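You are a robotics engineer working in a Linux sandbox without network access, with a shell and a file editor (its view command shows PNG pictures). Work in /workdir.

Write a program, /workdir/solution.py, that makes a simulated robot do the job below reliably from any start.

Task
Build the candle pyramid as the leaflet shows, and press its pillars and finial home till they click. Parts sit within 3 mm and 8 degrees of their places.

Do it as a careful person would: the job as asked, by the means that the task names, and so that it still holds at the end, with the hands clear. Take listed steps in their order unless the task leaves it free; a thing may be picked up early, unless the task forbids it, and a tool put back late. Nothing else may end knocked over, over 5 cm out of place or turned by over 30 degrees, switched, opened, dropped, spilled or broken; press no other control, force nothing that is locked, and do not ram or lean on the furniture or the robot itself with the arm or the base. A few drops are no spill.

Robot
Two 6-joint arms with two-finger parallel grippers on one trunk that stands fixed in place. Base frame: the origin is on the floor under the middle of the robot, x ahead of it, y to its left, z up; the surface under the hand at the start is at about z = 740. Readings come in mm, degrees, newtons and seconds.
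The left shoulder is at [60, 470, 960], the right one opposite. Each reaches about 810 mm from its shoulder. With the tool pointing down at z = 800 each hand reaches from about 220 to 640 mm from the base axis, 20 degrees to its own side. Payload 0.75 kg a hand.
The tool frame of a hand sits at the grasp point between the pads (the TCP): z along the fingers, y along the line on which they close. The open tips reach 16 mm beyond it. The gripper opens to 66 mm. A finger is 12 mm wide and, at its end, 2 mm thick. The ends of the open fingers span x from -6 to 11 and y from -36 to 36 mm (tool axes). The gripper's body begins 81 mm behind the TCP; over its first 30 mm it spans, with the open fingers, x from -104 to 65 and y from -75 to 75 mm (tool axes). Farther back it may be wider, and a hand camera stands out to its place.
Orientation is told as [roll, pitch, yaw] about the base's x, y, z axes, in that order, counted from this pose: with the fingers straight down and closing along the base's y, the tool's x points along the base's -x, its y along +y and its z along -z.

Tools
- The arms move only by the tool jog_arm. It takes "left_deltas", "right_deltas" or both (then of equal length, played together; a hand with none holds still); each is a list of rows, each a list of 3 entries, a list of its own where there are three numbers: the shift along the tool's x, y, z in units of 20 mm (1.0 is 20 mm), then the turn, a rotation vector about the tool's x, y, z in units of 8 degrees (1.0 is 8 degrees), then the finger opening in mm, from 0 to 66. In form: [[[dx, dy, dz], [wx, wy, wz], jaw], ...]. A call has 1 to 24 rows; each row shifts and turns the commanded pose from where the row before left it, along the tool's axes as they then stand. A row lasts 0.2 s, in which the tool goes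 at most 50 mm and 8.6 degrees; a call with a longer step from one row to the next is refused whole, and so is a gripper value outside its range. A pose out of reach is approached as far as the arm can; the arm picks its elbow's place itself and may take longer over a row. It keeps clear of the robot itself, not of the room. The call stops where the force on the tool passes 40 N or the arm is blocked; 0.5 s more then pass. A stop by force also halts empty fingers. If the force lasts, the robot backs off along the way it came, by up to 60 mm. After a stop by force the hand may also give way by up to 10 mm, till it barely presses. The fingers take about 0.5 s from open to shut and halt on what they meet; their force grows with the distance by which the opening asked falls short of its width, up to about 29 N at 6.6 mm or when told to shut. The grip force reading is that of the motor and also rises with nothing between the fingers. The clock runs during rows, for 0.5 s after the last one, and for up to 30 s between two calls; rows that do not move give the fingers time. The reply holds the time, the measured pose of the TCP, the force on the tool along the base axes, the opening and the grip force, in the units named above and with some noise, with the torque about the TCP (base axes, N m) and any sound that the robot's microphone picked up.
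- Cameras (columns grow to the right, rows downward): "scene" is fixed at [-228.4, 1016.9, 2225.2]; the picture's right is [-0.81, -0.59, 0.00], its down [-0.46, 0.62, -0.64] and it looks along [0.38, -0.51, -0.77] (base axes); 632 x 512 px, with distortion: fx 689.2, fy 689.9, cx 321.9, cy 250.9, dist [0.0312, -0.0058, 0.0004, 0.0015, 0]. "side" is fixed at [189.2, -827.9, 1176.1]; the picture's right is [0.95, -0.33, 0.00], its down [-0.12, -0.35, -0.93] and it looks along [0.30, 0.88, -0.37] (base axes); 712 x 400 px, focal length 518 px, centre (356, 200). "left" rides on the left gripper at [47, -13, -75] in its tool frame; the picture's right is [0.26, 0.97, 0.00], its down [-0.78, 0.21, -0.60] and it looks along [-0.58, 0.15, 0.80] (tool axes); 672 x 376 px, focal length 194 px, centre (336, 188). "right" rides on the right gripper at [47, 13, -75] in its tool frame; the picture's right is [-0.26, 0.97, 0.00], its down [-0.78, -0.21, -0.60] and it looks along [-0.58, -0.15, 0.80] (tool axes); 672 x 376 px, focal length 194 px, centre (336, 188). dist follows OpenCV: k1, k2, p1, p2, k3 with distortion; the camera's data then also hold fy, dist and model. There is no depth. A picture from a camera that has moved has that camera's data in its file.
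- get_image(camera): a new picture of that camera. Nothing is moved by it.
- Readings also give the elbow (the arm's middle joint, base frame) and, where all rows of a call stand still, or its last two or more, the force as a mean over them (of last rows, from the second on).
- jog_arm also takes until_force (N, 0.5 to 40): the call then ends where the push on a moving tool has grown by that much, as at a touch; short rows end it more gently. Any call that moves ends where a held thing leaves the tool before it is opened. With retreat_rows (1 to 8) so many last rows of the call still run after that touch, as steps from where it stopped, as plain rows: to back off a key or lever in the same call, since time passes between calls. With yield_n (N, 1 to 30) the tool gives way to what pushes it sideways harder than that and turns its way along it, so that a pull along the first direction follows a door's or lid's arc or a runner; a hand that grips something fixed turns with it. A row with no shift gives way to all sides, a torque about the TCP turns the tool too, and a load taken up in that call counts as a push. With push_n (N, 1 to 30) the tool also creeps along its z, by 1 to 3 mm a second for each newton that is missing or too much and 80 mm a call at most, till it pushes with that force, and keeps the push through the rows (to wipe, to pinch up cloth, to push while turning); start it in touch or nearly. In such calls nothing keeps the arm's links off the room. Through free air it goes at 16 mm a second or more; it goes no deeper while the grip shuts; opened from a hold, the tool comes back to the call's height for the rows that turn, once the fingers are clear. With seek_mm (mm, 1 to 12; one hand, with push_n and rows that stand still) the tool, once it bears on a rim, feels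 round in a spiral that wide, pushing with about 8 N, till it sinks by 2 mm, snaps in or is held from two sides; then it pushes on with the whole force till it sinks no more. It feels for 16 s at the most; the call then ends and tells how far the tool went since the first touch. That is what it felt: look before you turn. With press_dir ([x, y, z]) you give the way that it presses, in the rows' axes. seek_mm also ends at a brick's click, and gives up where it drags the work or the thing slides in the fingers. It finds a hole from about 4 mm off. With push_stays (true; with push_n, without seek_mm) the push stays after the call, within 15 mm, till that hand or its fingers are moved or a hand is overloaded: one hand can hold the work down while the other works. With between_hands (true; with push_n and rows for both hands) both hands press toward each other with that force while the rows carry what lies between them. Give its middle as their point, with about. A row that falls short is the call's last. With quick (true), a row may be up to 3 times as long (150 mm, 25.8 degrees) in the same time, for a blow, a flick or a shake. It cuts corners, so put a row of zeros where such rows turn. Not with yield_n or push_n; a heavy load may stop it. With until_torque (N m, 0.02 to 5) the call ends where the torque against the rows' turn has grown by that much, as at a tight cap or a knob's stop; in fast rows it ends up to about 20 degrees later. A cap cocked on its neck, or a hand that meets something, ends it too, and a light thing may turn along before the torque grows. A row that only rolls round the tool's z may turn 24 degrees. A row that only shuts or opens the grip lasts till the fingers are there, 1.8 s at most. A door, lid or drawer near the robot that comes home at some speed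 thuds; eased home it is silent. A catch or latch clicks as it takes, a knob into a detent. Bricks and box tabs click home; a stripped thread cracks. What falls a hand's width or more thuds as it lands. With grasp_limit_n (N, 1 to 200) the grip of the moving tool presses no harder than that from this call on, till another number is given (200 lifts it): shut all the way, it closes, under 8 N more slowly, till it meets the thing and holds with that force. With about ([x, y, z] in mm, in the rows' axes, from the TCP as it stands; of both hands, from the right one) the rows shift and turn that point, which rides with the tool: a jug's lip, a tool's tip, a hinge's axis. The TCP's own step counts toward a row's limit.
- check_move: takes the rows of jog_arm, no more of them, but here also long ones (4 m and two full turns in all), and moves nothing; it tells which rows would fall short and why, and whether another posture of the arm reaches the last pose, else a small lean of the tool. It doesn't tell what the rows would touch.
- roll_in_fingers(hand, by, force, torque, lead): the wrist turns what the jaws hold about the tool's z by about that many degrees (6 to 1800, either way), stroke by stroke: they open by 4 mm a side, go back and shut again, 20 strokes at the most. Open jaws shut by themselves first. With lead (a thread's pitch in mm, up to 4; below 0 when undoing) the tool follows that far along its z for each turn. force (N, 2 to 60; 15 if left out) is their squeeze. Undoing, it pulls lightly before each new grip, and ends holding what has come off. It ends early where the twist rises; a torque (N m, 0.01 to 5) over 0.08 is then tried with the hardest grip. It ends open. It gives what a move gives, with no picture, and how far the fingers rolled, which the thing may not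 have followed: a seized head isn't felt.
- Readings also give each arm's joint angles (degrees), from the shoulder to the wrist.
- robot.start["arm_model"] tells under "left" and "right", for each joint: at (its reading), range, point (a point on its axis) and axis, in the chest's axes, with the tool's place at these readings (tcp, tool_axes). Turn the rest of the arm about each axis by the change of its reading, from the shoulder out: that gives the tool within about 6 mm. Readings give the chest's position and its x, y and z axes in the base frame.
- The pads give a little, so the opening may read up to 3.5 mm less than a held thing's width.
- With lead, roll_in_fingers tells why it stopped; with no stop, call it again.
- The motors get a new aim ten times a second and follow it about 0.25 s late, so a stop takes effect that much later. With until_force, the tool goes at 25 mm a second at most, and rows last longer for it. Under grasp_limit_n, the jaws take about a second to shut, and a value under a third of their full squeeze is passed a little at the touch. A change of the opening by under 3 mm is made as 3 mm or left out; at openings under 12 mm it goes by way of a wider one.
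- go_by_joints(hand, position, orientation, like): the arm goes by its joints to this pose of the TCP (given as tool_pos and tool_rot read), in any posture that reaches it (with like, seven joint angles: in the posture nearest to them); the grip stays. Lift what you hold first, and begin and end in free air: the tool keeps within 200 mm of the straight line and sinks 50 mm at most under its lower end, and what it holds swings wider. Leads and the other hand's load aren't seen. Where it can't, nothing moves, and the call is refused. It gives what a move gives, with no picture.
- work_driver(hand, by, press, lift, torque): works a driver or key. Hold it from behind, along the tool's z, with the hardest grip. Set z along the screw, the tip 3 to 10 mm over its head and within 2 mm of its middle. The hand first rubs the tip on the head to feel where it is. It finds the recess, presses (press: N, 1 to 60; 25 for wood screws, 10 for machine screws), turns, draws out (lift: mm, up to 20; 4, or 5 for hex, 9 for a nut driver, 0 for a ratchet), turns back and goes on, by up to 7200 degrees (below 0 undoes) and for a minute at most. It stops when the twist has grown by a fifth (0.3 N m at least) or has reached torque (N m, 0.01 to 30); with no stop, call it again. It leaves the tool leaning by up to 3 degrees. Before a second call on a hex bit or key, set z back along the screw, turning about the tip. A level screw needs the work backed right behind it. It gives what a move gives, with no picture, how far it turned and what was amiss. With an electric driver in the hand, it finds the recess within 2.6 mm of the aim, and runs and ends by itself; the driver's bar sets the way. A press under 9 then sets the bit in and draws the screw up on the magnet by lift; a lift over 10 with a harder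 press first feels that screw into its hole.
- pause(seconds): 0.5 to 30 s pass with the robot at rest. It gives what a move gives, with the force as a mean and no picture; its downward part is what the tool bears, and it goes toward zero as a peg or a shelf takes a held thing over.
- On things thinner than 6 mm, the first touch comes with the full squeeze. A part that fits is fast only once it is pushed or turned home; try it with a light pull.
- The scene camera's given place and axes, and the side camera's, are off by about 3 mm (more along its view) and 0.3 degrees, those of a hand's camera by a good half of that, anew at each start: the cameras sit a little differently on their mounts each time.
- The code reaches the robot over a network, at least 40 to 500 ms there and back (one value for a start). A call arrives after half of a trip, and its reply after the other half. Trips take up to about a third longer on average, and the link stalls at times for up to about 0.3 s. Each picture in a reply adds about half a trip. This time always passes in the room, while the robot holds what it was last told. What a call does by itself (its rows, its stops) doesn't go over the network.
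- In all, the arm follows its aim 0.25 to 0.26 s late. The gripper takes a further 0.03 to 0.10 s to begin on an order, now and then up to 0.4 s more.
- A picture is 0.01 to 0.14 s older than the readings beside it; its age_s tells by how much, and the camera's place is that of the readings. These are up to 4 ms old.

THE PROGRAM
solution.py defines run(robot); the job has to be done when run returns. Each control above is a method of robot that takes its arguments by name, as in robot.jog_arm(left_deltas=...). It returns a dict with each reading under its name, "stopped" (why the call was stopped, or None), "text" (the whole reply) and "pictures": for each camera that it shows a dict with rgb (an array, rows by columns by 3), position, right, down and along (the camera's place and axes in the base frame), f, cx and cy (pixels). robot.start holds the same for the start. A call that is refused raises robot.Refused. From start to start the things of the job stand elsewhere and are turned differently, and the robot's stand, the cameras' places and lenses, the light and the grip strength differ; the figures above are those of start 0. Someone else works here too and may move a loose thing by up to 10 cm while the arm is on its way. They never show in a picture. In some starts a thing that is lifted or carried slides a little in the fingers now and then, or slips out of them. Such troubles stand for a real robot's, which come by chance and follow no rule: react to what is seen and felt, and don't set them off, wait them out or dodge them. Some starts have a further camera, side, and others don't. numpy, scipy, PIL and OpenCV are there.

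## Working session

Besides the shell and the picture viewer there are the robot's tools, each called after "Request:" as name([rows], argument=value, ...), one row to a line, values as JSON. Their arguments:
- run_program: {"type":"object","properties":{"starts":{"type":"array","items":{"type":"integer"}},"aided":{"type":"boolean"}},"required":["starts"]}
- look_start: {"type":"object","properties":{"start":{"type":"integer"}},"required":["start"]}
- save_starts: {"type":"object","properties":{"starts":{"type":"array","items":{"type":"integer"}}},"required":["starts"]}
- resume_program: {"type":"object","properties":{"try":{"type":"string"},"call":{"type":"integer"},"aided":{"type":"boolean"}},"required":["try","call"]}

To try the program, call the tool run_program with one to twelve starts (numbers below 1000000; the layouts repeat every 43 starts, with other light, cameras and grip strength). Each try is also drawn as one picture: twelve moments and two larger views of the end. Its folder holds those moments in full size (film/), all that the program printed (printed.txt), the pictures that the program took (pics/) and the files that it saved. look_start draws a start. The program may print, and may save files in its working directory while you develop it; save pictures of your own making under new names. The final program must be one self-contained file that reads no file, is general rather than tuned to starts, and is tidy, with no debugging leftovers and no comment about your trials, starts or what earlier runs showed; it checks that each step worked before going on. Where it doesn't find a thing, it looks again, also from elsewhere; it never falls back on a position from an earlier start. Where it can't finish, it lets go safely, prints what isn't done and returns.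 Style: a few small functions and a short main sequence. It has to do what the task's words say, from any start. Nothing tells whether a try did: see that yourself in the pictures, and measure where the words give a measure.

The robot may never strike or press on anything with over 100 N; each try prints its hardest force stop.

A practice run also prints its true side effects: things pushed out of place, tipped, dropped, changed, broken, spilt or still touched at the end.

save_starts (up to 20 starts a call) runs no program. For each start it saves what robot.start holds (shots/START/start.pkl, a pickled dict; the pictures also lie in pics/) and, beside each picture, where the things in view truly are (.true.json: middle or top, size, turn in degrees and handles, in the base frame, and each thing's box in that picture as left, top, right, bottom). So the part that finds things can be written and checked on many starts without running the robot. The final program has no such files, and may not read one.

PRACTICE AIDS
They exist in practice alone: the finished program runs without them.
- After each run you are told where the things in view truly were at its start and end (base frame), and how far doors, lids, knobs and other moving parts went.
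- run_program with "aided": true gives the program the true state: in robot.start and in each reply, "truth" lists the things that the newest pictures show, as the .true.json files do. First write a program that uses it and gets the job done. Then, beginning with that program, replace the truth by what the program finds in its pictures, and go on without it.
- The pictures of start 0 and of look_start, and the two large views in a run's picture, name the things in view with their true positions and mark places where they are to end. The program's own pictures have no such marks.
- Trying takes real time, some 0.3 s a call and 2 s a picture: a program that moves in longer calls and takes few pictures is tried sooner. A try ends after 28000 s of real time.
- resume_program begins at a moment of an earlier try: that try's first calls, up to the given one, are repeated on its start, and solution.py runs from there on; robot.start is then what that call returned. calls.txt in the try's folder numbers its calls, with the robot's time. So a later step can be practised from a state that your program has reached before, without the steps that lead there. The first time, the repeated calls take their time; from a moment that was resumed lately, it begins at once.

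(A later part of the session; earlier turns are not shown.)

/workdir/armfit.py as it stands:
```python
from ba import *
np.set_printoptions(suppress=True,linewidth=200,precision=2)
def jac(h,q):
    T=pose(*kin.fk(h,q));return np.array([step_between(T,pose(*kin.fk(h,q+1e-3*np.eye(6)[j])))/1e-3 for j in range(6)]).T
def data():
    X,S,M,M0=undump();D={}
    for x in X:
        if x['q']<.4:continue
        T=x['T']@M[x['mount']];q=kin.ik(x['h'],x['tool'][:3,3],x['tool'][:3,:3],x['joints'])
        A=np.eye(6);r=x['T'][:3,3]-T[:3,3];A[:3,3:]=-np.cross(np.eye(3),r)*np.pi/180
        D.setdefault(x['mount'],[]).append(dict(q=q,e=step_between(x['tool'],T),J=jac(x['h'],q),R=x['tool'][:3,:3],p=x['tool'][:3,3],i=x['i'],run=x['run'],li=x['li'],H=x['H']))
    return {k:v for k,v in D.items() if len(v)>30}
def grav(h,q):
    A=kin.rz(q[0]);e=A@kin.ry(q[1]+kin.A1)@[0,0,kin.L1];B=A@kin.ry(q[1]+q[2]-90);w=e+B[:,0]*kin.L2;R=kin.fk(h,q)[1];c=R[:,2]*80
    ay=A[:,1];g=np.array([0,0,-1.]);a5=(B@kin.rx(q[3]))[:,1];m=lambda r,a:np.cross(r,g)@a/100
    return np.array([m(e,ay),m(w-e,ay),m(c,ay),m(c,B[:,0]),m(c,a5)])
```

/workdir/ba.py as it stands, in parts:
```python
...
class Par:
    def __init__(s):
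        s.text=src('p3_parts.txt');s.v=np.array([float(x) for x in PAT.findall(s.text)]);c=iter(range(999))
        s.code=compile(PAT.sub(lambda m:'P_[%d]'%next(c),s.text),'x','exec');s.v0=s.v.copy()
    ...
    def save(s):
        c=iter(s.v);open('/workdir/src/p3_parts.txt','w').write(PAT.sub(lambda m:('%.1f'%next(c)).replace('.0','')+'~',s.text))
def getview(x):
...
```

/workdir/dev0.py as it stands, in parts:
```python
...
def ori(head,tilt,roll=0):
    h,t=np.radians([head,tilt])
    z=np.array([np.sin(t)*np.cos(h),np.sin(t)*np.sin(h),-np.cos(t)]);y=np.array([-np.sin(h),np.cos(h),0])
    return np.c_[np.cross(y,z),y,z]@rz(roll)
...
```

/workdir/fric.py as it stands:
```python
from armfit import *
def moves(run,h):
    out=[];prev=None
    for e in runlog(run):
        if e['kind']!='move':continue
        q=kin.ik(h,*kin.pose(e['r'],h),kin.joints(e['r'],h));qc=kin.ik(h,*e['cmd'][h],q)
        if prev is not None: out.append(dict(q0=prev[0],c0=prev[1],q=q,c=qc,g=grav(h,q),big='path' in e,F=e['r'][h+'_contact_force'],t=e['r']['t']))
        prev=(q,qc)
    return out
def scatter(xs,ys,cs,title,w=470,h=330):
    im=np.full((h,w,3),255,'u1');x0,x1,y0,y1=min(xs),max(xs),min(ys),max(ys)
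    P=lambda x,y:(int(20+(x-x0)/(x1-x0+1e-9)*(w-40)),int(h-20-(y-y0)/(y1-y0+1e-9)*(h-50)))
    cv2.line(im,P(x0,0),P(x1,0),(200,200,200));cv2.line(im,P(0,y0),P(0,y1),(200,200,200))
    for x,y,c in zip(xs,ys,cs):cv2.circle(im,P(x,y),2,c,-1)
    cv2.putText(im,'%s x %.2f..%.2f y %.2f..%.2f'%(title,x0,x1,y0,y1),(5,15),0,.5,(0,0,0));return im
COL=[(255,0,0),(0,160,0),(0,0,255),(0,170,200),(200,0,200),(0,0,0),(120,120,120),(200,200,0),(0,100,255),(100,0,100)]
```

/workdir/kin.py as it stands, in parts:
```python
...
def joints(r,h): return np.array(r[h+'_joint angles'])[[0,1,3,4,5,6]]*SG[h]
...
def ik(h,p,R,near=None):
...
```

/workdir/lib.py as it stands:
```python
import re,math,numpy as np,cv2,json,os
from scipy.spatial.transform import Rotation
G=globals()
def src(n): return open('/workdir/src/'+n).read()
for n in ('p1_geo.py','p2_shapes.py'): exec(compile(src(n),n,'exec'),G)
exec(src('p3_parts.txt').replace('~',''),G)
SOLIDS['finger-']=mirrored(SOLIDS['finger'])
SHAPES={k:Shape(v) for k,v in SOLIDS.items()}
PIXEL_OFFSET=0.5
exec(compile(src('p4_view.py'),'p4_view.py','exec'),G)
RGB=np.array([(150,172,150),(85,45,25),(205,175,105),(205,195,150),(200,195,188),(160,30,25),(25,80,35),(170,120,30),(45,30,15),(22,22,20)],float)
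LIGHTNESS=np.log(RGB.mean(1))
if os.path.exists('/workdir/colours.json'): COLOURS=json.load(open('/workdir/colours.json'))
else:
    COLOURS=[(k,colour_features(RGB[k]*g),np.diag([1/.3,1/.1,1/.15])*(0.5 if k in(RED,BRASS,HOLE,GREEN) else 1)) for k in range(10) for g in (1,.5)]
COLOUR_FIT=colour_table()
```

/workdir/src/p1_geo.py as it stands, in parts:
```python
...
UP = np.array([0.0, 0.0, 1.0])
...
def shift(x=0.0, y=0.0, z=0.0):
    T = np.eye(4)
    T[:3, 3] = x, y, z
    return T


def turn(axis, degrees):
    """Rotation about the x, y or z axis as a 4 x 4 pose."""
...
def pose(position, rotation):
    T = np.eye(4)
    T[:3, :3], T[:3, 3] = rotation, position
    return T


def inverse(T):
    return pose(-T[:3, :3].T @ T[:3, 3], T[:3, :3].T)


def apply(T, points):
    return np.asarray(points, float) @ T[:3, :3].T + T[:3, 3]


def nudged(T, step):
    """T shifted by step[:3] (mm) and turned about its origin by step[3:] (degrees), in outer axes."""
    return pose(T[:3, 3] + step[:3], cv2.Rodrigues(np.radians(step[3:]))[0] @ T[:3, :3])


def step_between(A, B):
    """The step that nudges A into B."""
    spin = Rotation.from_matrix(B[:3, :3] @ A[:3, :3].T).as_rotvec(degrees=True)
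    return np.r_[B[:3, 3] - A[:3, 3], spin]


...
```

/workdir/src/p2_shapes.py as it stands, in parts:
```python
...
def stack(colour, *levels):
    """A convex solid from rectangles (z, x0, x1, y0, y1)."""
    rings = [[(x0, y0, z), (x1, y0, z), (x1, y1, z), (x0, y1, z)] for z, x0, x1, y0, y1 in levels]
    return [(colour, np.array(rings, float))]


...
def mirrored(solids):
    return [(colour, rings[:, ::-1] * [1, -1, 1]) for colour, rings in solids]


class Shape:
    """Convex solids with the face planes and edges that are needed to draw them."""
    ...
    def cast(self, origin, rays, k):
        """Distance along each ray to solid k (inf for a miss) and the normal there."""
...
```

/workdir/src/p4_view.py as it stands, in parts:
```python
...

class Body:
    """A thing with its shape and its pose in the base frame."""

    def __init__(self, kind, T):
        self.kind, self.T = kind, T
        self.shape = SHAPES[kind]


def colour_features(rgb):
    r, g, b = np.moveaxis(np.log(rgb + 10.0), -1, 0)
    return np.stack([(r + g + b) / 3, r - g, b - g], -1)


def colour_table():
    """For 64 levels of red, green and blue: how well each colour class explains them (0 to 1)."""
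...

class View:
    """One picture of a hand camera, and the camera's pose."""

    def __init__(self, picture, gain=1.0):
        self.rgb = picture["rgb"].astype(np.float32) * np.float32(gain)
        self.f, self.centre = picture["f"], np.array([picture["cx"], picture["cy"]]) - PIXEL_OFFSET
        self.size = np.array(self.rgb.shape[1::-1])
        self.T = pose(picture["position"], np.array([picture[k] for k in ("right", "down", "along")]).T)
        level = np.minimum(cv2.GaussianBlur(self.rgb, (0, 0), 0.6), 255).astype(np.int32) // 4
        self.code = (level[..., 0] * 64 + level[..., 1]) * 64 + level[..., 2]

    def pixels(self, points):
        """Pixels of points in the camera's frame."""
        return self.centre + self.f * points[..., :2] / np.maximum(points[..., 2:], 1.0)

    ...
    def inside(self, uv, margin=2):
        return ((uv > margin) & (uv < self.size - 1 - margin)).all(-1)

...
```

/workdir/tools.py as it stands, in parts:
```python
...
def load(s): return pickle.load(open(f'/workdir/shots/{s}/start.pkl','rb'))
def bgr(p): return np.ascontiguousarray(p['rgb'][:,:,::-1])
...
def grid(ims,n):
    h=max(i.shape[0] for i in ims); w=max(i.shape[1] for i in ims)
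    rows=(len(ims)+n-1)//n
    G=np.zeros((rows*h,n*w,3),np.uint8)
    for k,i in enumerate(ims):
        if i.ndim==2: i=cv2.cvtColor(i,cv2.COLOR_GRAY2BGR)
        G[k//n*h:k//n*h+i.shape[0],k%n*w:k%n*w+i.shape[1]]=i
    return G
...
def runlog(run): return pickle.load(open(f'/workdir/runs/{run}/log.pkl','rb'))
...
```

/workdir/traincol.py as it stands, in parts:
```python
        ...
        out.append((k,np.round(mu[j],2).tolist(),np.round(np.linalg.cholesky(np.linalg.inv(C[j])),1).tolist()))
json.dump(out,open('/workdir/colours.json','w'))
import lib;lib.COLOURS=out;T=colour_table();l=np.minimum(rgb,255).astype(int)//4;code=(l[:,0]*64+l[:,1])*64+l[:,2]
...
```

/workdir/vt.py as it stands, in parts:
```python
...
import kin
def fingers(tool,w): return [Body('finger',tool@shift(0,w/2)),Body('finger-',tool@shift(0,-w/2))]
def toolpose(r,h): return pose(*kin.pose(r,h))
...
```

View /workdir/start0/pics/000_scene.png

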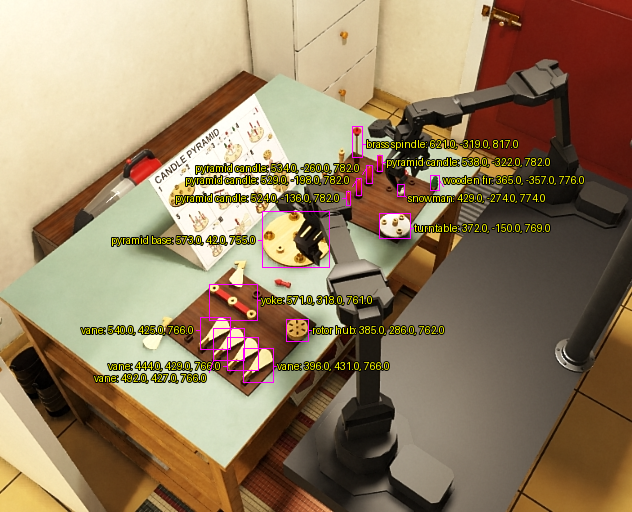

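View /workdir/start0/pics/000_side.png

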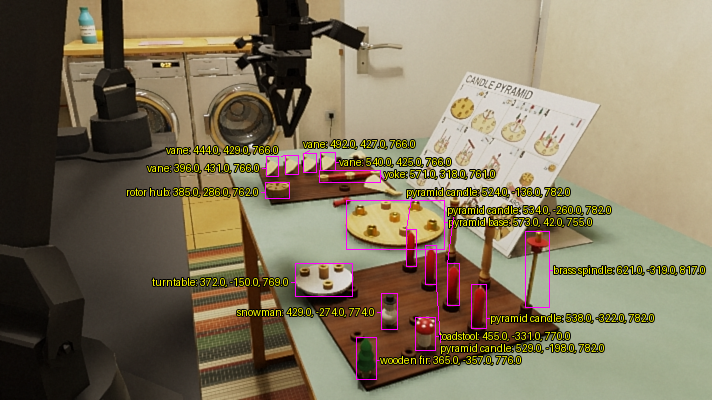

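View /workdir/start0/pics/000_left.png

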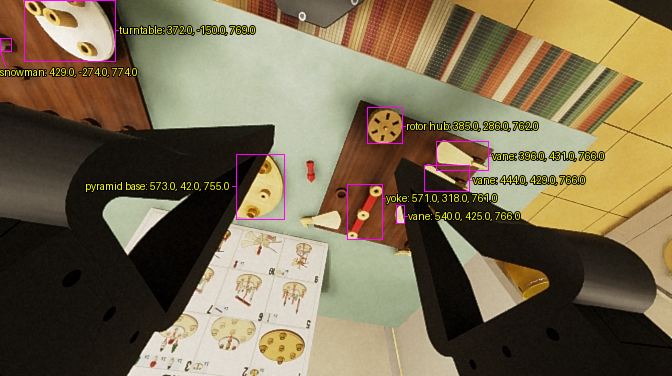

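```bash
cd /workdir; export OMP_NUM_THREADS=1 OPENBLAS_NUM_THREADS=1; cat > /tmp/a.py <<'E'
import sys; sys.path.insert(0,'/workdir')
from fric import *
s=load(0)
for h in ('left','right'):
    m=s['arm_model'][h]
    print(h,[(j['range']) for j in m['joints']] if isinstance(m,dict) and 'joints' in m else m)
P=np.array([[*load(k)['left_tool_pos'],*load(k)['right_tool_pos'],*load(k)['chest position']] for k in range(43)]);print(P.min(0),P.max(0))
# stiffness from wrench readings
import glob
for run in ('008_start3','008_start8','008_start13'):
  for h in ('left','right'):
    A=[];B=[];Gs=[]
    for e in runlog(run):
        if e['kind']!='move':continue
        r=e['r'];q=kin.ik(h,*kin.pose(r,h),kin.joints(r,h));qc=kin.ik(h,*e['cmd'][h],q)
        J=jac(h,q);tau=(J[:3].T@np.array(r[h+'_contact_force'])*180/np.pi/1000+J[3:].T@np.array(r[h+'_moment']))
        A.append(qc-q);B.append(tau);Gs.append(grav(h,q))
    A,B,Gs=map(np.array,(A,B,Gs));out=[]
    for j in range(6):
        X=np.c_[A[:,j],np.ones(len(A)),Gs[:,{0:[],1:[0,1,2],2:[1,2],3:[3],4:[4],5:[]}[j]]];c=np.linalg.lstsq(X,B[:,j],rcond=None)[0]
        out.append('%s r%.2f'%(np.round(c,2),np.std(B[:,j]-X@c)))
    print(run,h,*out)
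E
python3 /tmp/a.py
```

```text
left {'at': [41.16, 9.82, 0.0, 88.1, 0.06, 83.08, 40.95], 'range': [[-175.0, 175.0], [-104.0, 70.0], [0.0, 0.0], [2.0, 178.0], [-175.0, 175.0], [-105.0, 126.0], [-175.0, 175.0]], 'point': [[60.0, 470.0, -48.0], [60.0, 470.0, 0.0], [60.0, 470.0, 0.0], [142.7, 397.7, 285.4], [291.8, 267.3, 257.9], [366.4, 202.1, 244.1], [365.0, 203.2, 139.4]], 'axis': [[0.0, 0.0, -1.0], [0.6582, 0.7529, 0.0], [0.0, 0.0, 0.0], [0.6582, 0.7529, 0.0], [-0.7457, 0.6519, 0.1378], [0.6581, 0.7529, -0.001], [0.0138, -0.0108, 0.9998]], 'slides': [False, False, False, False, False, False, False], 'tcp': [363.7, 204.3, 44.4], 'tool_axes': [[-0.9999, 0.0027, 0.013], [0.0028, 0.9999, 0.0107], [-0.013, 0.0108, -0.9999]]}
right {'at': [52.75, 20.11, 0.0, 72.37, 0.02, 88.47, 52.51], 'range': [[-175.0, 175.0], [-104.0, 70.0], [0.0, 0.0], [2.0, 178.0], [-175.0, 175.0], [-105.0, 126.0], [-175.0, 175.0]], 'point': [[60.0, -470.0, -48.1], [60.0, -470.0, 0.0], [60.0, -470.0, 0.0], [156.3, -343.4, 261.2], [277.2, -184.3, 252.5], [337.7, -104.8, 248.2], [336.6, -106.2, 143.5]], 'axis': [[0.0, 0.0, 1.0], [-0.796, 0.6053, 0.0], [0.0, 0.0, 0.0], [-0.796, 0.6053, 0.0], [0.6047, 0.7953, -0.0434], [-0.796, 0.6053, 0.0004], [-0.0105, -0.0131, -0.9999]], 'slides': [False, False, False, False, False, False, False], 'tcp': [335.7, -107.4, 48.5], 'tool_axes': [[-0.9999, -0.0034, 0.0097], [-0.0035, 0.9999, -0.0131], [-0.0097, -0.0131, -0.9999]]}
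[ 259.8   81.   953.6  264.8 -762.   949.1   -0.1   -0.2  959.8] [ 480.   411.9 1083.7  419.5   -9.9 1083.4    0.3    0.3  960.3]
008_start3 left [-0.2  -0.02] r0.28 [-0.08 -0.5   0.58 -0.12  0.68] r0.37 [-1.78 -3.4   1.35 -0.15] r0.67 [-0.01  0.01  0.39] r0.11 [ 0.53  0.15 -1.47] r0.67 [0.01 0.  ] r0.03
008_start3 right [-0.18 -0.02] r0.31 [-0.09 -5.1  -0.55  2.19  0.31] r0.40 [-2.04 -7.91  2.54  1.66] r0.57 [ 0.01 -0.02 -0.13] r0.10 [ 0.52 -0.16  0.42] r0.67 [-0. -0.] r0.02
008_start8 left [-0.1  -0.02] r0.27 [-0.23  0.08 -0.17  0.11  0.3 ] r0.46 [-1.83 -0.7   0.27 -0.57] r0.49 [ 0.03 -0.04  0.04] r0.09 [ 0.63 -0.01  0.31] r0.53 [0.02 0.01] r0.03
008_start8 right [-0.37 -0.06] r0.25 [-0.23 -1.02 -0.26  0.54 -0.88] r0.44 [-1.74 -2.81  0.65  2.16] r0.68 [-0.03  0.02  0.08] r0.11 [ 0.   -0.13  1.42] r0.60 [ 0.01 -0.  ] r0.02
008_start13 left [-0.26 -0.02] r0.27 [-0.11 -1.24 -0.06  0.56  0.61] r0.40 [-1.9   1.02 -0.33 -1.59] r0.55 [-0.03  0.    0.33] r0.10 [ 0.65  0.15 -0.45] r0.60 [ 0.01 -0.  ] r0.03
008_start13 right [-0.57 -0.1 ] r0.31 [-0.22 -2.26 -0.11  0.97 -0.48] r0.48 [-1.21 -4.    1.21  2.98] r0.78 [-0.05  0.05  0.12] r0.10 [ 0.27 -0.27  1.89] r0.68 [0.02 0.01] r0.03
```

```bash
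cd /workdir; cat > src/p5_arm.py <<'E'
# ---------------------------------------------------------------- arms

SHOULDERS = {"left": (60, 470, 960), "right": (60, -470, 960)}
JOINT_SIGNS = {"left": (-1, 1, 1, -1, 1, -1), "right": (1, 1, 1, 1, 1, 1)}
JOINT_LOW = np.array([-175, -104, 2, -175, -105, -175])
JOINT_HIGH = np.array([175, 70, 178, 175, 126, 175])
JOINT_AXES = (2, 1, 1, 0, 1, 0)
UPPER_ARM, FOREARM, HAND = (60, 0, 300), 300, 199.7


def joint_frames(q):
    """The frames of the six joints and of the tool, seen from the shoulder."""
    links = (turn("z", q[0]), turn("y", q[1]), shift(*UPPER_ARM) @ turn("y", q[2] - 90),
             shift(FOREARM) @ turn("x", q[3]), turn("y", q[4]), turn("x", q[5]), shift(HAND) @ turn("y", 90))
    return list(itertools.accumulate(links, np.matmul))


def joint_jacobian(q):
    """The tool's step (mm and degrees) per degree of each joint."""
    *frames, tool = joint_frames(q)
    axes = np.array([F[:3, k] for F, k in zip(frames, JOINT_AXES)])
    levers = tool[:3, 3] - np.array(frames)[:, :3, 3]
    return np.c_[np.radians(np.cross(axes, levers)), axes].T


def joint_solutions(T):
    """Joints for tool poses seen from the shoulder, for both bends of the wrist (nan: out of reach)."""
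    x, y, z = np.moveaxis(T[..., :3, 3] - HAND * T[..., :3, 2], -1, 0)
    upper, offset = math.hypot(*UPPER_ARM), math.atan2(UPPER_ARM[0], UPPER_ARM[2])
    waist, reach = np.arctan2(y, x), np.sqrt(x * x + y * y + z * z)
    with np.errstate(invalid="ignore"):
        lift = np.arccos((upper ** 2 + reach ** 2 - FOREARM ** 2) / (2 * upper * reach))
        elbow = np.arccos((reach ** 2 - upper ** 2 - FOREARM ** 2) / (2 * upper * FOREARM)) + offset
    shoulder = np.arctan2(np.hypot(x, y), z) - lift - offset
    slope = shoulder + elbow
    along = np.stack([np.cos(waist) * np.sin(slope), np.sin(waist) * np.sin(slope), np.cos(slope)], -1)
    across = np.stack([-np.sin(waist), np.cos(waist), 0 * waist], -1)
    M = np.stack([along, across, np.cross(along, across)], -2) @ T[..., :3, :3]
    arm = [waist, shoulder, elbow]
    wrists = [[np.arctan2(s * M[..., 1, 2], -s * M[..., 2, 2]), s * np.arccos(np.clip(M[..., 0, 2], -1, 1)),
               np.arctan2(s * M[..., 0, 1], -s * M[..., 0, 0])] for s in (1, -1)]
    return np.degrees(np.stack([np.stack(arm + wrist, -1) for wrist in wrists], -2))


def nearest_solution(solutions, near):
    return solutions[np.abs(solutions - near).sum(1).argmin()]


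def friction_band(q):
    """Middle and half width of the band by which the motors' aim leads the joints (degrees)."""
    _, _, elbow, wrist, pitch, _, tool = joint_frames(q)
    levers = np.array([elbow[:3, 3], wrist[:3, 3] - elbow[:3, 3], 80 * tool[:3, 2]])
    loads = np.cross(UP, levers) / -100
    shoulder_load, elbow_load = np.array([[1, 0.8, 0.3], [0, 0.8, 0.3]]) @ loads @ elbow[:3, 1]
    middle = [0, -0.27 * shoulder_load, -0.15 * elbow_load, -0.6 * loads[2] @ wrist[:3, 0], 0, 0]
    return np.array(middle), np.array([0.14, 0.19 * max(shoulder_load, 1.5), 0.45, 0.18, 0.25, 0.2])


def rows_between(poses, openings):
    """The rows of jog_arm that lead through these tool poses."""
    steps = [step_between(np.eye(4), inverse(A) @ B) for A, B in zip(poses, poses[1:])]
    return [[(s[:3] / 20).tolist(), (s[3:] / 8).tolist(), float(w)] for s, w in zip(steps, openings)]


E
cat > /tmp/a.py <<'E'
import sys; sys.path.insert(0,'/workdir')
import itertools
from lib import *
import lib,kin,armfit
lib.itertools=itertools
exec(src('p5_arm.py'),lib.G);from lib import *
q=np.array([20,10,80,30,50,-70.]);T=joint_frames(q)[-1];print(shift(*SHOULDERS['left'])@T-pose(*kin.fk('left',q)));print(joint_solutions(T));print(joint_jacobian(q)-armfit.jac('left',q));print(armfit.grav('left',q),friction_band(q))
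E
export OMP_NUM_THREADS=1 OPENBLAS_NUM_THREADS=1; python3 /tmp/a.py
```

```text
[[ 0.  0. -0.  0.]
 [ 0.  0.  0.  0.]
 [ 0.  0.  0.  0.]
 [ 0.  0.  0.  0.]]
[[  20.   10.   80.   30.   50.  -70.]
 [  20.   10.   80. -150.  -50.  110.]]
[[ 0.  0.  0. -0.  0.  0.]
 [ 0.  0.  0.  0.  0. -0.]
 [ 0.  0. -0. -0. -0. -0.]
 [-0. -0. -0. -0. -0. -0.]
 [ 0. -0. -0. -0.  0.  0.]
 [-0. -0. -0.  0.  0. -0.]]
[ 1.11  3.    0.51 -0.31  0.45] (array([ 0.  ,  0.99,  0.38, -0.18,  0.  ,  0.  ]), array([0.14, 0.29, 0.45, 0.18, 0.25, 0.2 ]))
```

```bash
cd /workdir; sed -i 's|loads = np.cross(UP, levers) / -100|loads = np.cross(UP, levers) / 100|' src/p5_arm.py
python3 - <<'E'
s=open('/workdir/src/p4_view.py').read()
a=s.index('class Body:');b=s.index('def colour_features')
s=s[:a]+s[b:]
open('/workdir/src/p4_view.py','w').write(s)
E
cat > src/p3z_nodes.py <<'E'
# ---------------------------------------------------------------- estimated poses

class Node:
    """A pose that is kept relative to a parent node (None: the base frame)."""

    def __init__(self, local, parent=None):
        self.local, self.parent, self.slot = local, parent, None

    @property
    def T(self):
        return self.parent.T @ self.local if self.parent else self.local

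    def lineage(self):
        return [self] + (self.parent.lineage() if self.parent else [])

    def spread(self):
        """The step in base axes that each of the node's six unknowns causes."""
        return np.kron(np.eye(2), self.T[:3, :3])

    def correct(self, step):
        self.local = self.local @ nudged(np.eye(4), step)


class Body(Node):
    """A thing with a shape."""

    def __init__(self, kind, local, parent=None):
        super().__init__(local, parent)
        self.kind, self.shape = kind, SHAPES[kind]

    @property
    def middle(self):
        return apply(self.T, self.shape.middle)


def lever(offset):
    """Turns a step about one point into the same step about a point at this offset."""
    M = np.eye(6)
    M[:3, 3:] = np.radians(np.cross(offset, np.eye(3)))
    return M


class Belief:
    """The joint uncertainty of all estimated poses: the covariance of a Kalman filter."""

    def __init__(self):
        self.nodes, self.P = [], np.zeros((0, 0))

    def reset(self, node, sigma, frame=None):
        """Forget what is known of a node's pose on its parent, but for these spreads."""
        if node not in self.nodes:
            node.slot = slice(len(self.P), len(self.P) + 6)
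            self.nodes.append(node)
            self.P = np.pad(self.P, (0, 6))
        self.P[node.slot] = self.P[:, node.slot] = 0
        self.loosen(node, sigma, frame)
        return node

    def loosen(self, node, sigma, frame=None):
        """Add uncertainty (mm and degrees) along and about the axes of a frame, by default the node's own."""
        A = np.eye(6)
        if frame is not None:
            relative = inverse(node.T) @ frame
            A = lever(-relative[:3, 3]) @ np.kron(np.eye(2), relative[:3, :3])
        self.P[node.slot, node.slot] += A * np.square(sigma) @ A.T

    def attach(self, body, parent, T, sigma, frame=None):
        body.parent, body.local = parent, inverse(parent.T) @ T if parent else T
        return self.reset(body, sigma, frame)

    def fade(self, node, kept, sigma):
        """Let a node's pose drift back toward its parent's, keeping this share of the difference."""
        node.local = nudged(np.eye(4), kept * step_between(np.eye(4), node.local))
        self.P[node.slot] *= kept
        self.P[:, node.slot] *= kept
        self.loosen(node, np.multiply(sigma, math.sqrt(1 - kept ** 2)))

    def sensitivity(self, node, point):
        """The node's step about a point per unit of each unknown."""
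        G = np.zeros((6, len(self.P)))
        for link in node.lineage():
            if link.slot:
                G[:, link.slot] = lever(point - link.T[:3, 3]) @ link.spread()
        return G

    def correct(self, step):
        for node in self.nodes:
            node.correct(step[node.slot])

    def save(self):
        return self.P.copy(), [vars(node).copy() for node in self.nodes]

    def restore(self, saved):
        self.P = saved[0].copy()
        for node, fields in zip(self.nodes, saved[1]):
            vars(node).update(fields)


E
cat >> src/p5_arm.py <<'E'
class Linkage(Node):
    """The six joints, whose unknowns are the offsets of their readings."""

    def __init__(self, parent):
        super().__init__(np.eye(4), parent)
        self.q, self.offsets = np.zeros(6), np.zeros(6)

    def spread(self):
        return self.parent.spread() @ joint_jacobian(self.q + self.offsets)

    def correct(self, step):
        self.offsets = self.offsets + step
        self.local = joint_frames(self.q + self.offsets)[-1]


class Arm:
    """An arm with its gripper and camera. Joint values are readings; poses are estimates of the true ones."""

    def __init__(self, robot, side, belief):
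        self.robot, self.side, self.belief = robot, side, belief
        self.stand = belief.reset(Node(shift(*SHOULDERS[side])), (5, 5, 5, 0.4, 0.4, 0.4))
        self.linkage = belief.reset(Linkage(self.stand), (0.7, 0.5, 0.5, 3, 3, 3))
        self.tool = belief.reset(Node(np.eye(4), self.linkage), ARM_MODEL_ERROR)
        self.mount = inverse(self.read_pose(robot.start)) @ camera_pose(robot.start["pictures"][side])
        self.camera = belief.reset(Node(self.mount, self.tool), (1.3, 1.3, 1.3, 0.2, 0.2, 0.2))
        self.fingers = [Body(kind, np.eye(4), self.tool) for kind in ("finger", "other finger")]
        self.read(robot.start)
        self.opening, self.gain, self.held = self.width, None, None
        self.heading, self.trim = np.zeros(6), np.zeros((2, 6))
        self.aim = self.q + friction_band(self.q)[0]

    @property
    def q(self):
        return self.linkage.q

    def read_pose(self, reply):
        spin = Rotation.from_euler("xyz", reply[self.side + "_tool_rot"], degrees=True).as_matrix()
        return pose(reply[self.side + "_tool_pos"], spin * [-1, 1, -1])

    def read(self, reply):
        self.width, self.force = reply[self.side + "_width"], np.array(reply[self.side + "_contact_force"])
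        for finger, sign in zip(self.fingers, (1, -1)):
            finger.local = shift(0, sign * self.width / 2)
        self.take_pose(self.read_pose(reply), np.delete(reply[self.side + "_joint angles"], 2) * JOINT_SIGNS[self.side])

    def take_pose(self, T, near):
        q = nearest_solution(joint_solutions(inverse(shift(*SHOULDERS[self.side])) @ T), near)
        self.belief.fade(self.tool, math.exp(-np.linalg.norm(q - self.q) / 25), ARM_MODEL_ERROR)
        self.linkage.q = q
        self.linkage.correct(np.zeros(6))

    def pose_at(self, q):
        return self.stand.T @ joint_frames(q + self.linkage.offsets)[-1] @ self.tool.local

    def solutions(self, T):
        return joint_solutions(inverse(self.stand.T) @ T @ inverse(self.tool.local)) - self.linkage.offsets

    def joints_for(self, T, near=None):
        return nearest_solution(self.solutions(T), self.q if near is None else near)

    def lead(self, q):
        """By how much the aim has to lead the joints, given the way in which each last moved."""
        middle, half = friction_band(q)
        return middle + self.heading * half + np.where(self.heading > 0, *self.trim)

    def follow(self, path, speed=230.0, free=True, **stops):
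        """Go through joint waypoints at about this speed (mm/s), allowing for the joints' friction."""
        aims, points = [self.aim], [self.q, *path]
        for a, b in zip(points, points[1:]):
            self.heading = np.where(np.abs(b - a) > 0.012, np.sign(b - a), self.heading)
            aims += [a + self.lead(a), b + self.lead(b)]
        reply = self.jog(paced(aims, speed), **stops)
        middle, half = friction_band(self.q)
        if free and not reply["stopped"]:
            self.trim += np.clip(points[-1] - self.q, -0.3, 0.3) * np.where(self.heading > 0, [[0.8], [0.3]], [[0.3], [0.8]])
        return reply

    def jog(self, aims, **options):
        """Send the motors through these aims, one row each."""
        for k in range(0, len(aims), 24):
            poses = [joint_frames(q)[-1] for q in [self.aim, *aims[k:k + 24]]]
            rows = rows_between(poses, [self.opening] * 24)
            reply = self.robot.jog_arm(**{self.side + "_deltas": rows}, **options)
            self.aim = aims[k:k + 24][-1]
            self.read(reply)
            if reply["stopped"] or "out of reach" in reply["text"]:
                self.aim = self.q + friction_band(self.q)[0]
                break
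        return reply

    def set_opening(self, opening, rows=2):
        self.opening = opening
        return self.jog([self.aim] * rows)

    def picture(self):
        picture = self.robot.get_image(camera=self.side)["pictures"][self.side]
        self.take_pose(camera_pose(picture) @ inverse(self.mount), self.q)
        return picture


def paced(points, speed):
    """Joint values, one per row, along straight joint paths through the points, with a soft start and end."""
    dense = np.vstack([points[0]] + [np.linspace(a, b, 2 + int(np.abs(b - a).max() / 6))[1:]
                                     for a, b in zip(points, points[1:])])
    poses = [joint_frames(q)[-1] for q in dense]
    steps = np.array([step_between(A, B) for A, B in zip(poses, poses[1:])])
    effort = np.max([np.linalg.norm(steps[:, :3], axis=1) / (0.2 * speed), np.linalg.norm(steps[:, 3:], axis=1) / 7.8,
                     np.abs(np.diff(dense, axis=0)).max(1) / 12], 0)
    ends = np.r_[0, np.cumsum(effort + 1e-6)]
    count = math.ceil(ends[-1] + 1)
    shares = np.r_[0.5, np.ones(count - 2), 0.5]
    at = np.cumsum(shares) / shares.sum() * ends[-1]
    return list(np.array([np.interp(at, ends, column) for column in dense.T]).T)


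E
python3 - <<'E'
s=open('/workdir/src/p5_arm.py').read()
s=s.replace("UPPER_ARM, FOREARM, HAND = (60, 0, 300), 300, 199.7\n","UPPER_ARM, FOREARM, HAND = (60, 0, 300), 300, 199.7\nARM_MODEL_ERROR = (0.25, 0.25, 0.25, 0.07, 0.07, 0.07)\n")
s=s.replace('''        middle, half = friction_band(self.q)
        if free''','        if free')
open('/workdir/src/p5_arm.py','w').write(s)
s=open('/workdir/src/p4_view.py').read()
s=s.replace('''class View:''','''def camera_pose(picture):
    return pose(picture["position"], np.array([picture[k] for k in ("right", "down", "along")]).T)


class View:''').replace('''self.T = pose(picture["position"], np.array([picture[k] for k in ("right", "down", "along")]).T)''','self.T = camera_pose(picture)')
open('/workdir/src/p4_view.py','w').write(s)
E
sed -i "s/'finger-'/'other finger'/g" vt.py ba.py
cat > lib.py <<'E'
import re,math,numpy as np,cv2,json,os,itertools,glob
from scipy.spatial.transform import Rotation
cv2.setNumThreads(1)
G=globals()
def src(n): return open(os.environ.get('SRC','/workdir/src')+'/'+n).read()
def _ex(n): exec(compile(src(n).replace('~','') if n.endswith('txt') else src(n),'/workdir/src/'+n,'exec'),G)
for n in ('p1_geo.py','p2_shapes.py','p3_parts.txt'): _ex(n)
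SOLIDS['other finger']=mirrored(SOLIDS['finger'])
SHAPES={k:Shape(v) for k,v in SOLIDS.items()}
PIXEL_OFFSET=0.5
RGB=np.array([(150,172,150),(85,45,25),(205,175,105),(205,195,150),(200,195,188),(160,30,25),(25,80,35),(170,120,30),(45,30,15),(22,22,20)],float)
LIGHTNESS=np.log(RGB.mean(1))
COLOURS=json.load(open('/workdir/colours.json'))
for n in sorted(os.listdir(os.environ.get('SRC','/workdir/src'))):
    if n>'p3z' and n.endswith('.py'): _ex(n)
COLOUR_FIT=colour_table()
E
cat > /tmp/a.py <<'E'
import sys; sys.path.insert(0,'/workdir')
from vt import *
np.set_printoptions(precision=2,suppress=True,linewidth=200)
class R: start=load(0)
B=Belief();a=Arm(R,'left',B);b=Arm(R,'right',B)
print(a.q,a.tool.T,a.mount)
# numeric check of sensitivity
p=np.array([400,200,760.]);Gs=B.sensitivity(a.camera,p);T0=a.camera.T;x=np.random.default_rng(0).normal(size=48)*1e-3;B.correct(x);T1=a.camera.T
print(Gs@x*1e3,(apply(T1@inverse(T0),p)-p)*1e3,step_between(T0,T1)[3:]*1e3)
print(np.array(paced([a.q,a.q+[20,0,0,0,0,30]],230)))
for k in (0,1,2,3): print(Arm(type('R',(),dict(start=load(k))),'left',Belief()).mount[:3].ravel(),load(k)['pictures']['left']['f'],load(k)['pictures']['left']['position'],load(k)['pictures']['left']['along'].round(6).tolist())
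E
python3 /tmp/a.py
```

```text
[-41.18   9.71  88.24  -0.01  82.97 -40.98] [[  -1.      0.     -0.01  363.8 ]
 [   0.      1.      0.01  204.2 ]
 [   0.01    0.01   -1.   1004.4 ]
 [   0.      0.      0.      1.  ]] [[  0.26  -0.78  -0.58  46.96]
 [  0.97   0.21   0.15 -12.78]
 [ -0.    -0.6    0.8  -74.47]
 [  0.     0.     0.     1.  ]]
[ 7.59 -3.05  0.31 -1.02  0.7   1.44] [-1.13  5.04 16.6 ] [-1.02  0.7   1.44]
[[-38.68   9.71  88.24  -0.01  82.97 -37.23]
 [-33.68   9.71  88.24  -0.01  82.97 -29.73]
 [-28.68   9.71  88.24  -0.01  82.97 -22.23]
 [-23.68   9.71  88.24  -0.01  82.97 -14.73]
 [-21.18   9.71  88.24  -0.01  82.97 -10.98]]
[  0.26  -0.78  -0.58  46.96   0.97   0.21   0.15 -12.78  -0.    -0.6    0.8  -74.47] 194.2 [ 317.7  190.8 1079.3] [0.5665, 0.1592, -0.8085]
[  0.26  -0.78  -0.58  47.18   0.97   0.2    0.15 -12.32  -0.    -0.6    0.8  -74.85] 194.2 [ 213.1  114.2 1157.3] [0.5721, 0.1619, -0.8041]
[  0.26  -0.78  -0.58  47.37   0.97   0.21   0.15 -12.54   0.    -0.6    0.8  -74.42] 194.2 [ 368.1  328.2 1055.1] [0.5674, 0.1564, -0.8085]
[  0.26  -0.78  -0.58  47.56   0.97   0.21   0.15 -12.7   -0.    -0.6    0.8  -74.64] 194.2 [ 315.4  195.  1083.3] [0.5683, 0.1608, -0.8069]
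```

```bash
cd /workdir; export OMP_NUM_THREADS=1 OPENBLAS_NUM_THREADS=1
python3 - <<'E'
s=open('/workdir/src/p4_view.py').read()
s=s.replace('''    return pose(picture["position"], np.array([picture[k] for k in ("right", "down", "along")]).T)''','''    axes = np.array([picture[k] for k in ("right", "down", "along")]).T
    return pose(picture["position"], Rotation.from_matrix(axes).as_matrix())''')
open('/workdir/src/p4_view.py','w').write(s)
E
cat > /tmp/a.py <<'E'
import sys; sys.path.insert(0,'/workdir')
from vt import *
np.set_printoptions(precision=3,suppress=True,linewidth=200)
for h in ('left','right'):
    M=[];D=[]
    for k in range(43):
        s=load(k);a=Arm(type('R',(),dict(start=s)),h,Belief());M.append(step_between(np.eye(4),a.mount));
        m=s['arm_model'][h];qa=np.delete(m['at'],2)*JOINT_SIGNS[h];D.append(np.r_[a.q-qa,kin.joints(s,h)-qa,step_between(np.eye(4),inverse(shift(*SHOULDERS[h])@joint_frames(qa)[-1])@camera_pose(s['pictures'][h]))])
    print(h,np.mean(M,0),np.std(M,0));print(np.mean(D,0),'\n',np.std(D,0))
    for run in ('008_start3','008_start8'):
        L=runlog(run);M=[];Q=[]
        for e in L:
            if e['kind']=='pic' and e['cam']==h: M.append(step_between(np.eye(4),inverse(toolpose(e['r'],h))@camera_pose(e['pic'])));Q.append(kin.ik(h,*kin.pose(e['r'],h),kin.joints(e['r'],h))-kin.joints(e['r'],h))
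        print(run,np.mean(M,0),np.std(M,0),np.std(Q,0))
E
python3 /tmp/a.py
```

```text
left [ 47.189 -12.498 -74.601 -31.149 -23.973  72.434] [0.21  0.218 0.188 0.059 0.061 0.056]
[ -0.012  -0.086   0.108   0.033  -0.053  -0.053  -0.009  -0.     -0.005  -0.003  -0.003  -0.004  47.448 -12.313 -74.609 -31.19  -23.997  72.386] 
 [0.02  0.032 0.049 0.032 0.043 0.033 0.031 0.024 0.026 0.03  0.027 0.026 0.172 0.194 0.161 0.052 0.065 0.048]
008_start3 [ 47.372 -12.559 -74.777 -31.139 -23.954  72.422] [0.254 0.21  0.241 0.061 0.076 0.069] [0.032 0.036 0.053 0.068 0.06  0.066]
008_start8 [ 47.346 -12.623 -74.64  -31.136 -24.024  72.448] [0.345 0.265 0.274 0.072 0.062 0.069] [0.038 0.041 0.051 0.116 0.057 0.119]
right [ 47.367  12.526 -74.494 -25.677 -33.356 100.783] [0.536 0.54  0.215 0.069 0.072 0.052]
[ -0.002  -0.121   0.163  -0.025  -0.075   0.058  -0.005   0.004   0.004  -0.004   0.01   -0.     47.619  12.25  -74.552 -25.709 -33.408 100.837] 
 [0.02  0.038 0.065 0.04  0.049 0.036 0.029 0.026 0.028 0.03  0.028 0.028 0.514 0.56  0.186 0.062 0.067 0.048]
008_start3 [ 47.663  12.95  -74.774 -25.705 -33.319 100.782] [0.323 0.329 0.312 0.074 0.075 0.083] [0.035 0.042 0.054 0.063 0.061 0.066]
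008_start8 [ 47.604  12.107 -74.668 -25.683 -33.423 100.815] [0.478 0.384 0.314 0.085 0.086 0.066] [0.037 0.042 0.051 0.062 0.057 0.066]
```

```bash
cd /workdir; export OMP_NUM_THREADS=1 OPENBLAS_NUM_THREADS=1
python3 - <<'E'
s=open('/workdir/src/p5_arm.py').read()
s=s.replace('''        self.mount = inverse(self.read_pose(robot.start)) @ camera_pose(robot.start["pictures"][side])
        self.camera = belief.reset(Node(self.mount, self.tool), (1.3, 1.3, 1.3, 0.2, 0.2, 0.2))
''','''        self.mounts = [inverse(self.read_pose(robot.start)) @ camera_pose(robot.start["pictures"][side])]
        self.camera = belief.reset(Node(self.mounts[0], self.tool), (1.3, 1.3, 1.3, 0.2, 0.2, 0.2))
''')
s=s.replace('''        self.take_pose(self.read_pose(reply), np.delete(''','''        self.reading = self.read_pose(reply)
        self.take_pose(self.reading, np.delete(''')
s=s.replace("math.exp(-np.linalg.norm(q - self.q) / 25)","math.exp(-(np.linalg.norm(q - self.q) + 1) / 25)")
s=s.replace('''        self.take_pose(camera_pose(picture) @ inverse(self.mount), self.q)
''','''        self.mounts.append(inverse(self.reading) @ camera_pose(picture))
        mount = nudged(self.mounts[0], np.mean([step_between(self.mounts[0], M) for M in self.mounts], 0))
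        self.take_pose(camera_pose(picture) @ inverse(mount), self.q)
''')
open('/workdir/src/p5_arm.py','w').write(s)
E
cat > /tmp/survey_opt.py <<'E'
import sys; sys.path.insert(0,'/workdir')
from vt import *
from dev0 import ori
np.set_printoptions(precision=1,suppress=True,linewidth=200)
class R: start=load(0)
rng=np.random.default_rng(0)
GP=np.array([[x,y,z] for x,z in ((-101,-96),(-111,-117),(65,-80),(0,16)) for y in (-40,40)]+[[0,75,-81],[0,-75,-81]])
for h,sg in (('left',1),('right',-1)):
    B=Belief();a=Arm(R,h,B);v=View(R.start['pictures'][h]);v.T=a.camera.T
    uv=np.mgrid[0:376:4,0:672:4].reshape(2,-1).T[:,::-1].astype(float);free=(v.cast(uv,a.fingers)[1]<0).reshape(94,168).astype('u1');free=cv2.erode(free,np.ones((3,3)),borderValue=0)
    X=np.array([[x,sg*y,755] for x in range(270,690,20) for y in range(-20,600,20)],float);imp=np.where((np.abs(X[:,1])<500)&(X[:,0]>300)&(X[:,0]<650),1,.5)
    def cand(p):
        T=pose([p[0],sg*p[1],p[2]],ori(sg*p[3],p[4],p[5]));q=a.solutions(T)[0]
        if np.isnan(q).any() or q[4]<22 or q[4]>115 or q[2]<45 or q[2]>140 or abs(q[3])>110 or abs(q[5])>150: return None
        G=apply(T,GP)
        if G[:,2].min()<925 or G[:,0].max()>640 or (sg*G[:,1]).min()<70 or G[:,0].min()<200: return None
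        v.T=T@a.camera.local;C=apply(inverse(v.T),X);u=v.pixels(C);ok=v.inside(u,6)&(C[:,2]>0);u=np.clip(u/4,0,[167,93]).astype(int);ok&=free[u[:,1],u[:,0]]>0
        d=X-v.T[:3,3];n=np.linalg.norm(d,axis=1);w=ok*(280/n)**2*(-d[:,2]/n)
        a.linkage.q=q;a.linkage.correct(np.zeros(6));Gs=B.sensitivity(a.camera,v.T[:3,3])[:,:12]/np.array([1,1,1,.2,.2,.2])[:,None]
        return dict(p=np.array(p),q=q,w=w,d=d/n[:,None],H=Gs.T@Gs*min(1,w.sum()/60))
    P0=np.linalg.inv(B.P[:12,:12])
    def val(S):
        W=np.array([s['w'] for s in S]);D=np.array([s['d'] for s in S]);I=W.sum(0)[:,None,None]*np.eye(3)-np.einsum('kn,kni,knj->nij',W,D,D)+.02*np.eye(3)
        return (imp*np.log(np.linalg.det(I))).sum()/imp.sum()+.12*np.linalg.slogdet(P0+sum(s['H'] for s in S))[1]-.002*sum(np.abs(x['q']-y['q']).max() for x,y in zip(S,S[1:]))
    def rnd():
        while 1:
            c=cand([rng.uniform(250,600),rng.uniform(100,500),rng.uniform(940,1030),rng.uniform(-110,80),rng.uniform(-15,50),0])
            if c: return c
    S=[rnd() for _ in range(6)];best=val(S)
    for it in range(9000):
        i=rng.integers(6);S2=list(S);r=rng.random()
        if r<.1:j=rng.integers(6);S2[i],S2[j]=S2[j],S2[i]
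        else:
            c=rnd() if r<.3 else cand(5*np.round((S[i]['p']+rng.normal(size=6)*[20,20,10,10,6,0])/5))
            if not c: continue
            S2[i]=c
        x=val(S2)
        if x>best-.01*(1-it/7000)*rng.random():S,best=S2,x
    print(h,best)
    for s in S:print(s['p'],s['q'])
    n=(np.array([s['w'] for s in S])>.12).sum(0).reshape(21,-1);print('\n'.join(''.join(map(str,r)) for r in n[::-2]))
E
time python3 /tmp/survey_opt.py
```

```text
left 4.992065627714184
[315. 550. 940. -65.  50.   0.] [ 49.   -0.2 129.9 -45.3  80.1 134.5]
[385. 570. 940. -90.  25.   0.] [ 29.6   8.2 107.  -22.   78.7 126.6]
[ 550.  430.  950. -105.  -20.    0.] [-12.6  27.2  74.7  20.4  78.   88.1]
[ 500.  240.  940. -100.  -35.    0.] [-39.2  41.9  55.8  30.5  99.7  61.4]
[330. 165. 945. -30.   0.   0.] [-48.5  12.4  96.2   0.   71.4 -18.5]
[370. 155. 945. -15. -10.   0.] [-43.3  24.6  78.1  -4.7  86.1 -27.6]
4443333333333223311123444443333
4444444444333223323344445544333
4444444444445443333334555544433
3444444444455454443345555544555
3344444444455554445555556555555
3334444444556545555565556555554
2233344444566644565555556555533
1222334443555554455555555554332
2333323333554444455555555443332
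2233333332444444554444433333322
2223332223433322333333322333211
right 5.096061218746207
[525. 135. 940.  80. -25.   0.] [ 27.7  41.2  53.6  24.3  78.2 104.1]
[310. 185. 945.  -5.  15.   0.] [ 54.7   1.7 111.9 -13.6  57.3  56.2]
[295. 140. 945. -15.  15.   0.] [ 59.7   5.7 106.8 -12.5  57.4  50.5]
[ 530.  255.  945. -100.  -35.    0.] [ 36.1  45.9  47.3 -31.8 101.9 -66.4]
[ 545.  470.  945. -105.  -10.    0.] [  4.   25.6  76.5 -10.1  76.2 -98.7]
[310. 560. 940. -65.  45.   0.] [ -48.9   -1.9  129.    41.3   78.6 -131.9]
3345555433333321333332444432222
3335555444445544444544444442222
3345554555555544555444444442222
3344455555555445554444455542222
3344455555555555544555555544433
2244445555555556545556665654443
2335554555565555556655555555444
3445555533344444555555555555432
3444444443444443344444555554222
2233344444443333344444443222222
2222223332322333344444421222111
real	0m11.122s
user	0m11.027s
sys	0m0.092s
```

```bash
cd /workdir; python3 - <<'E'
from tools import *
ims=[]
for s in (2,8,13,26,5,17,21,30,35):
    im=cv2.resize(bgr(load(s)['pictures']['scene']),(474,384));cv2.putText(im,str(s),(5,25),0,1,(255,0,0),2);ims.append(im)
cv2.imwrite('v/a.png',grid(ims,3))
E
```

```text
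(no output)
```

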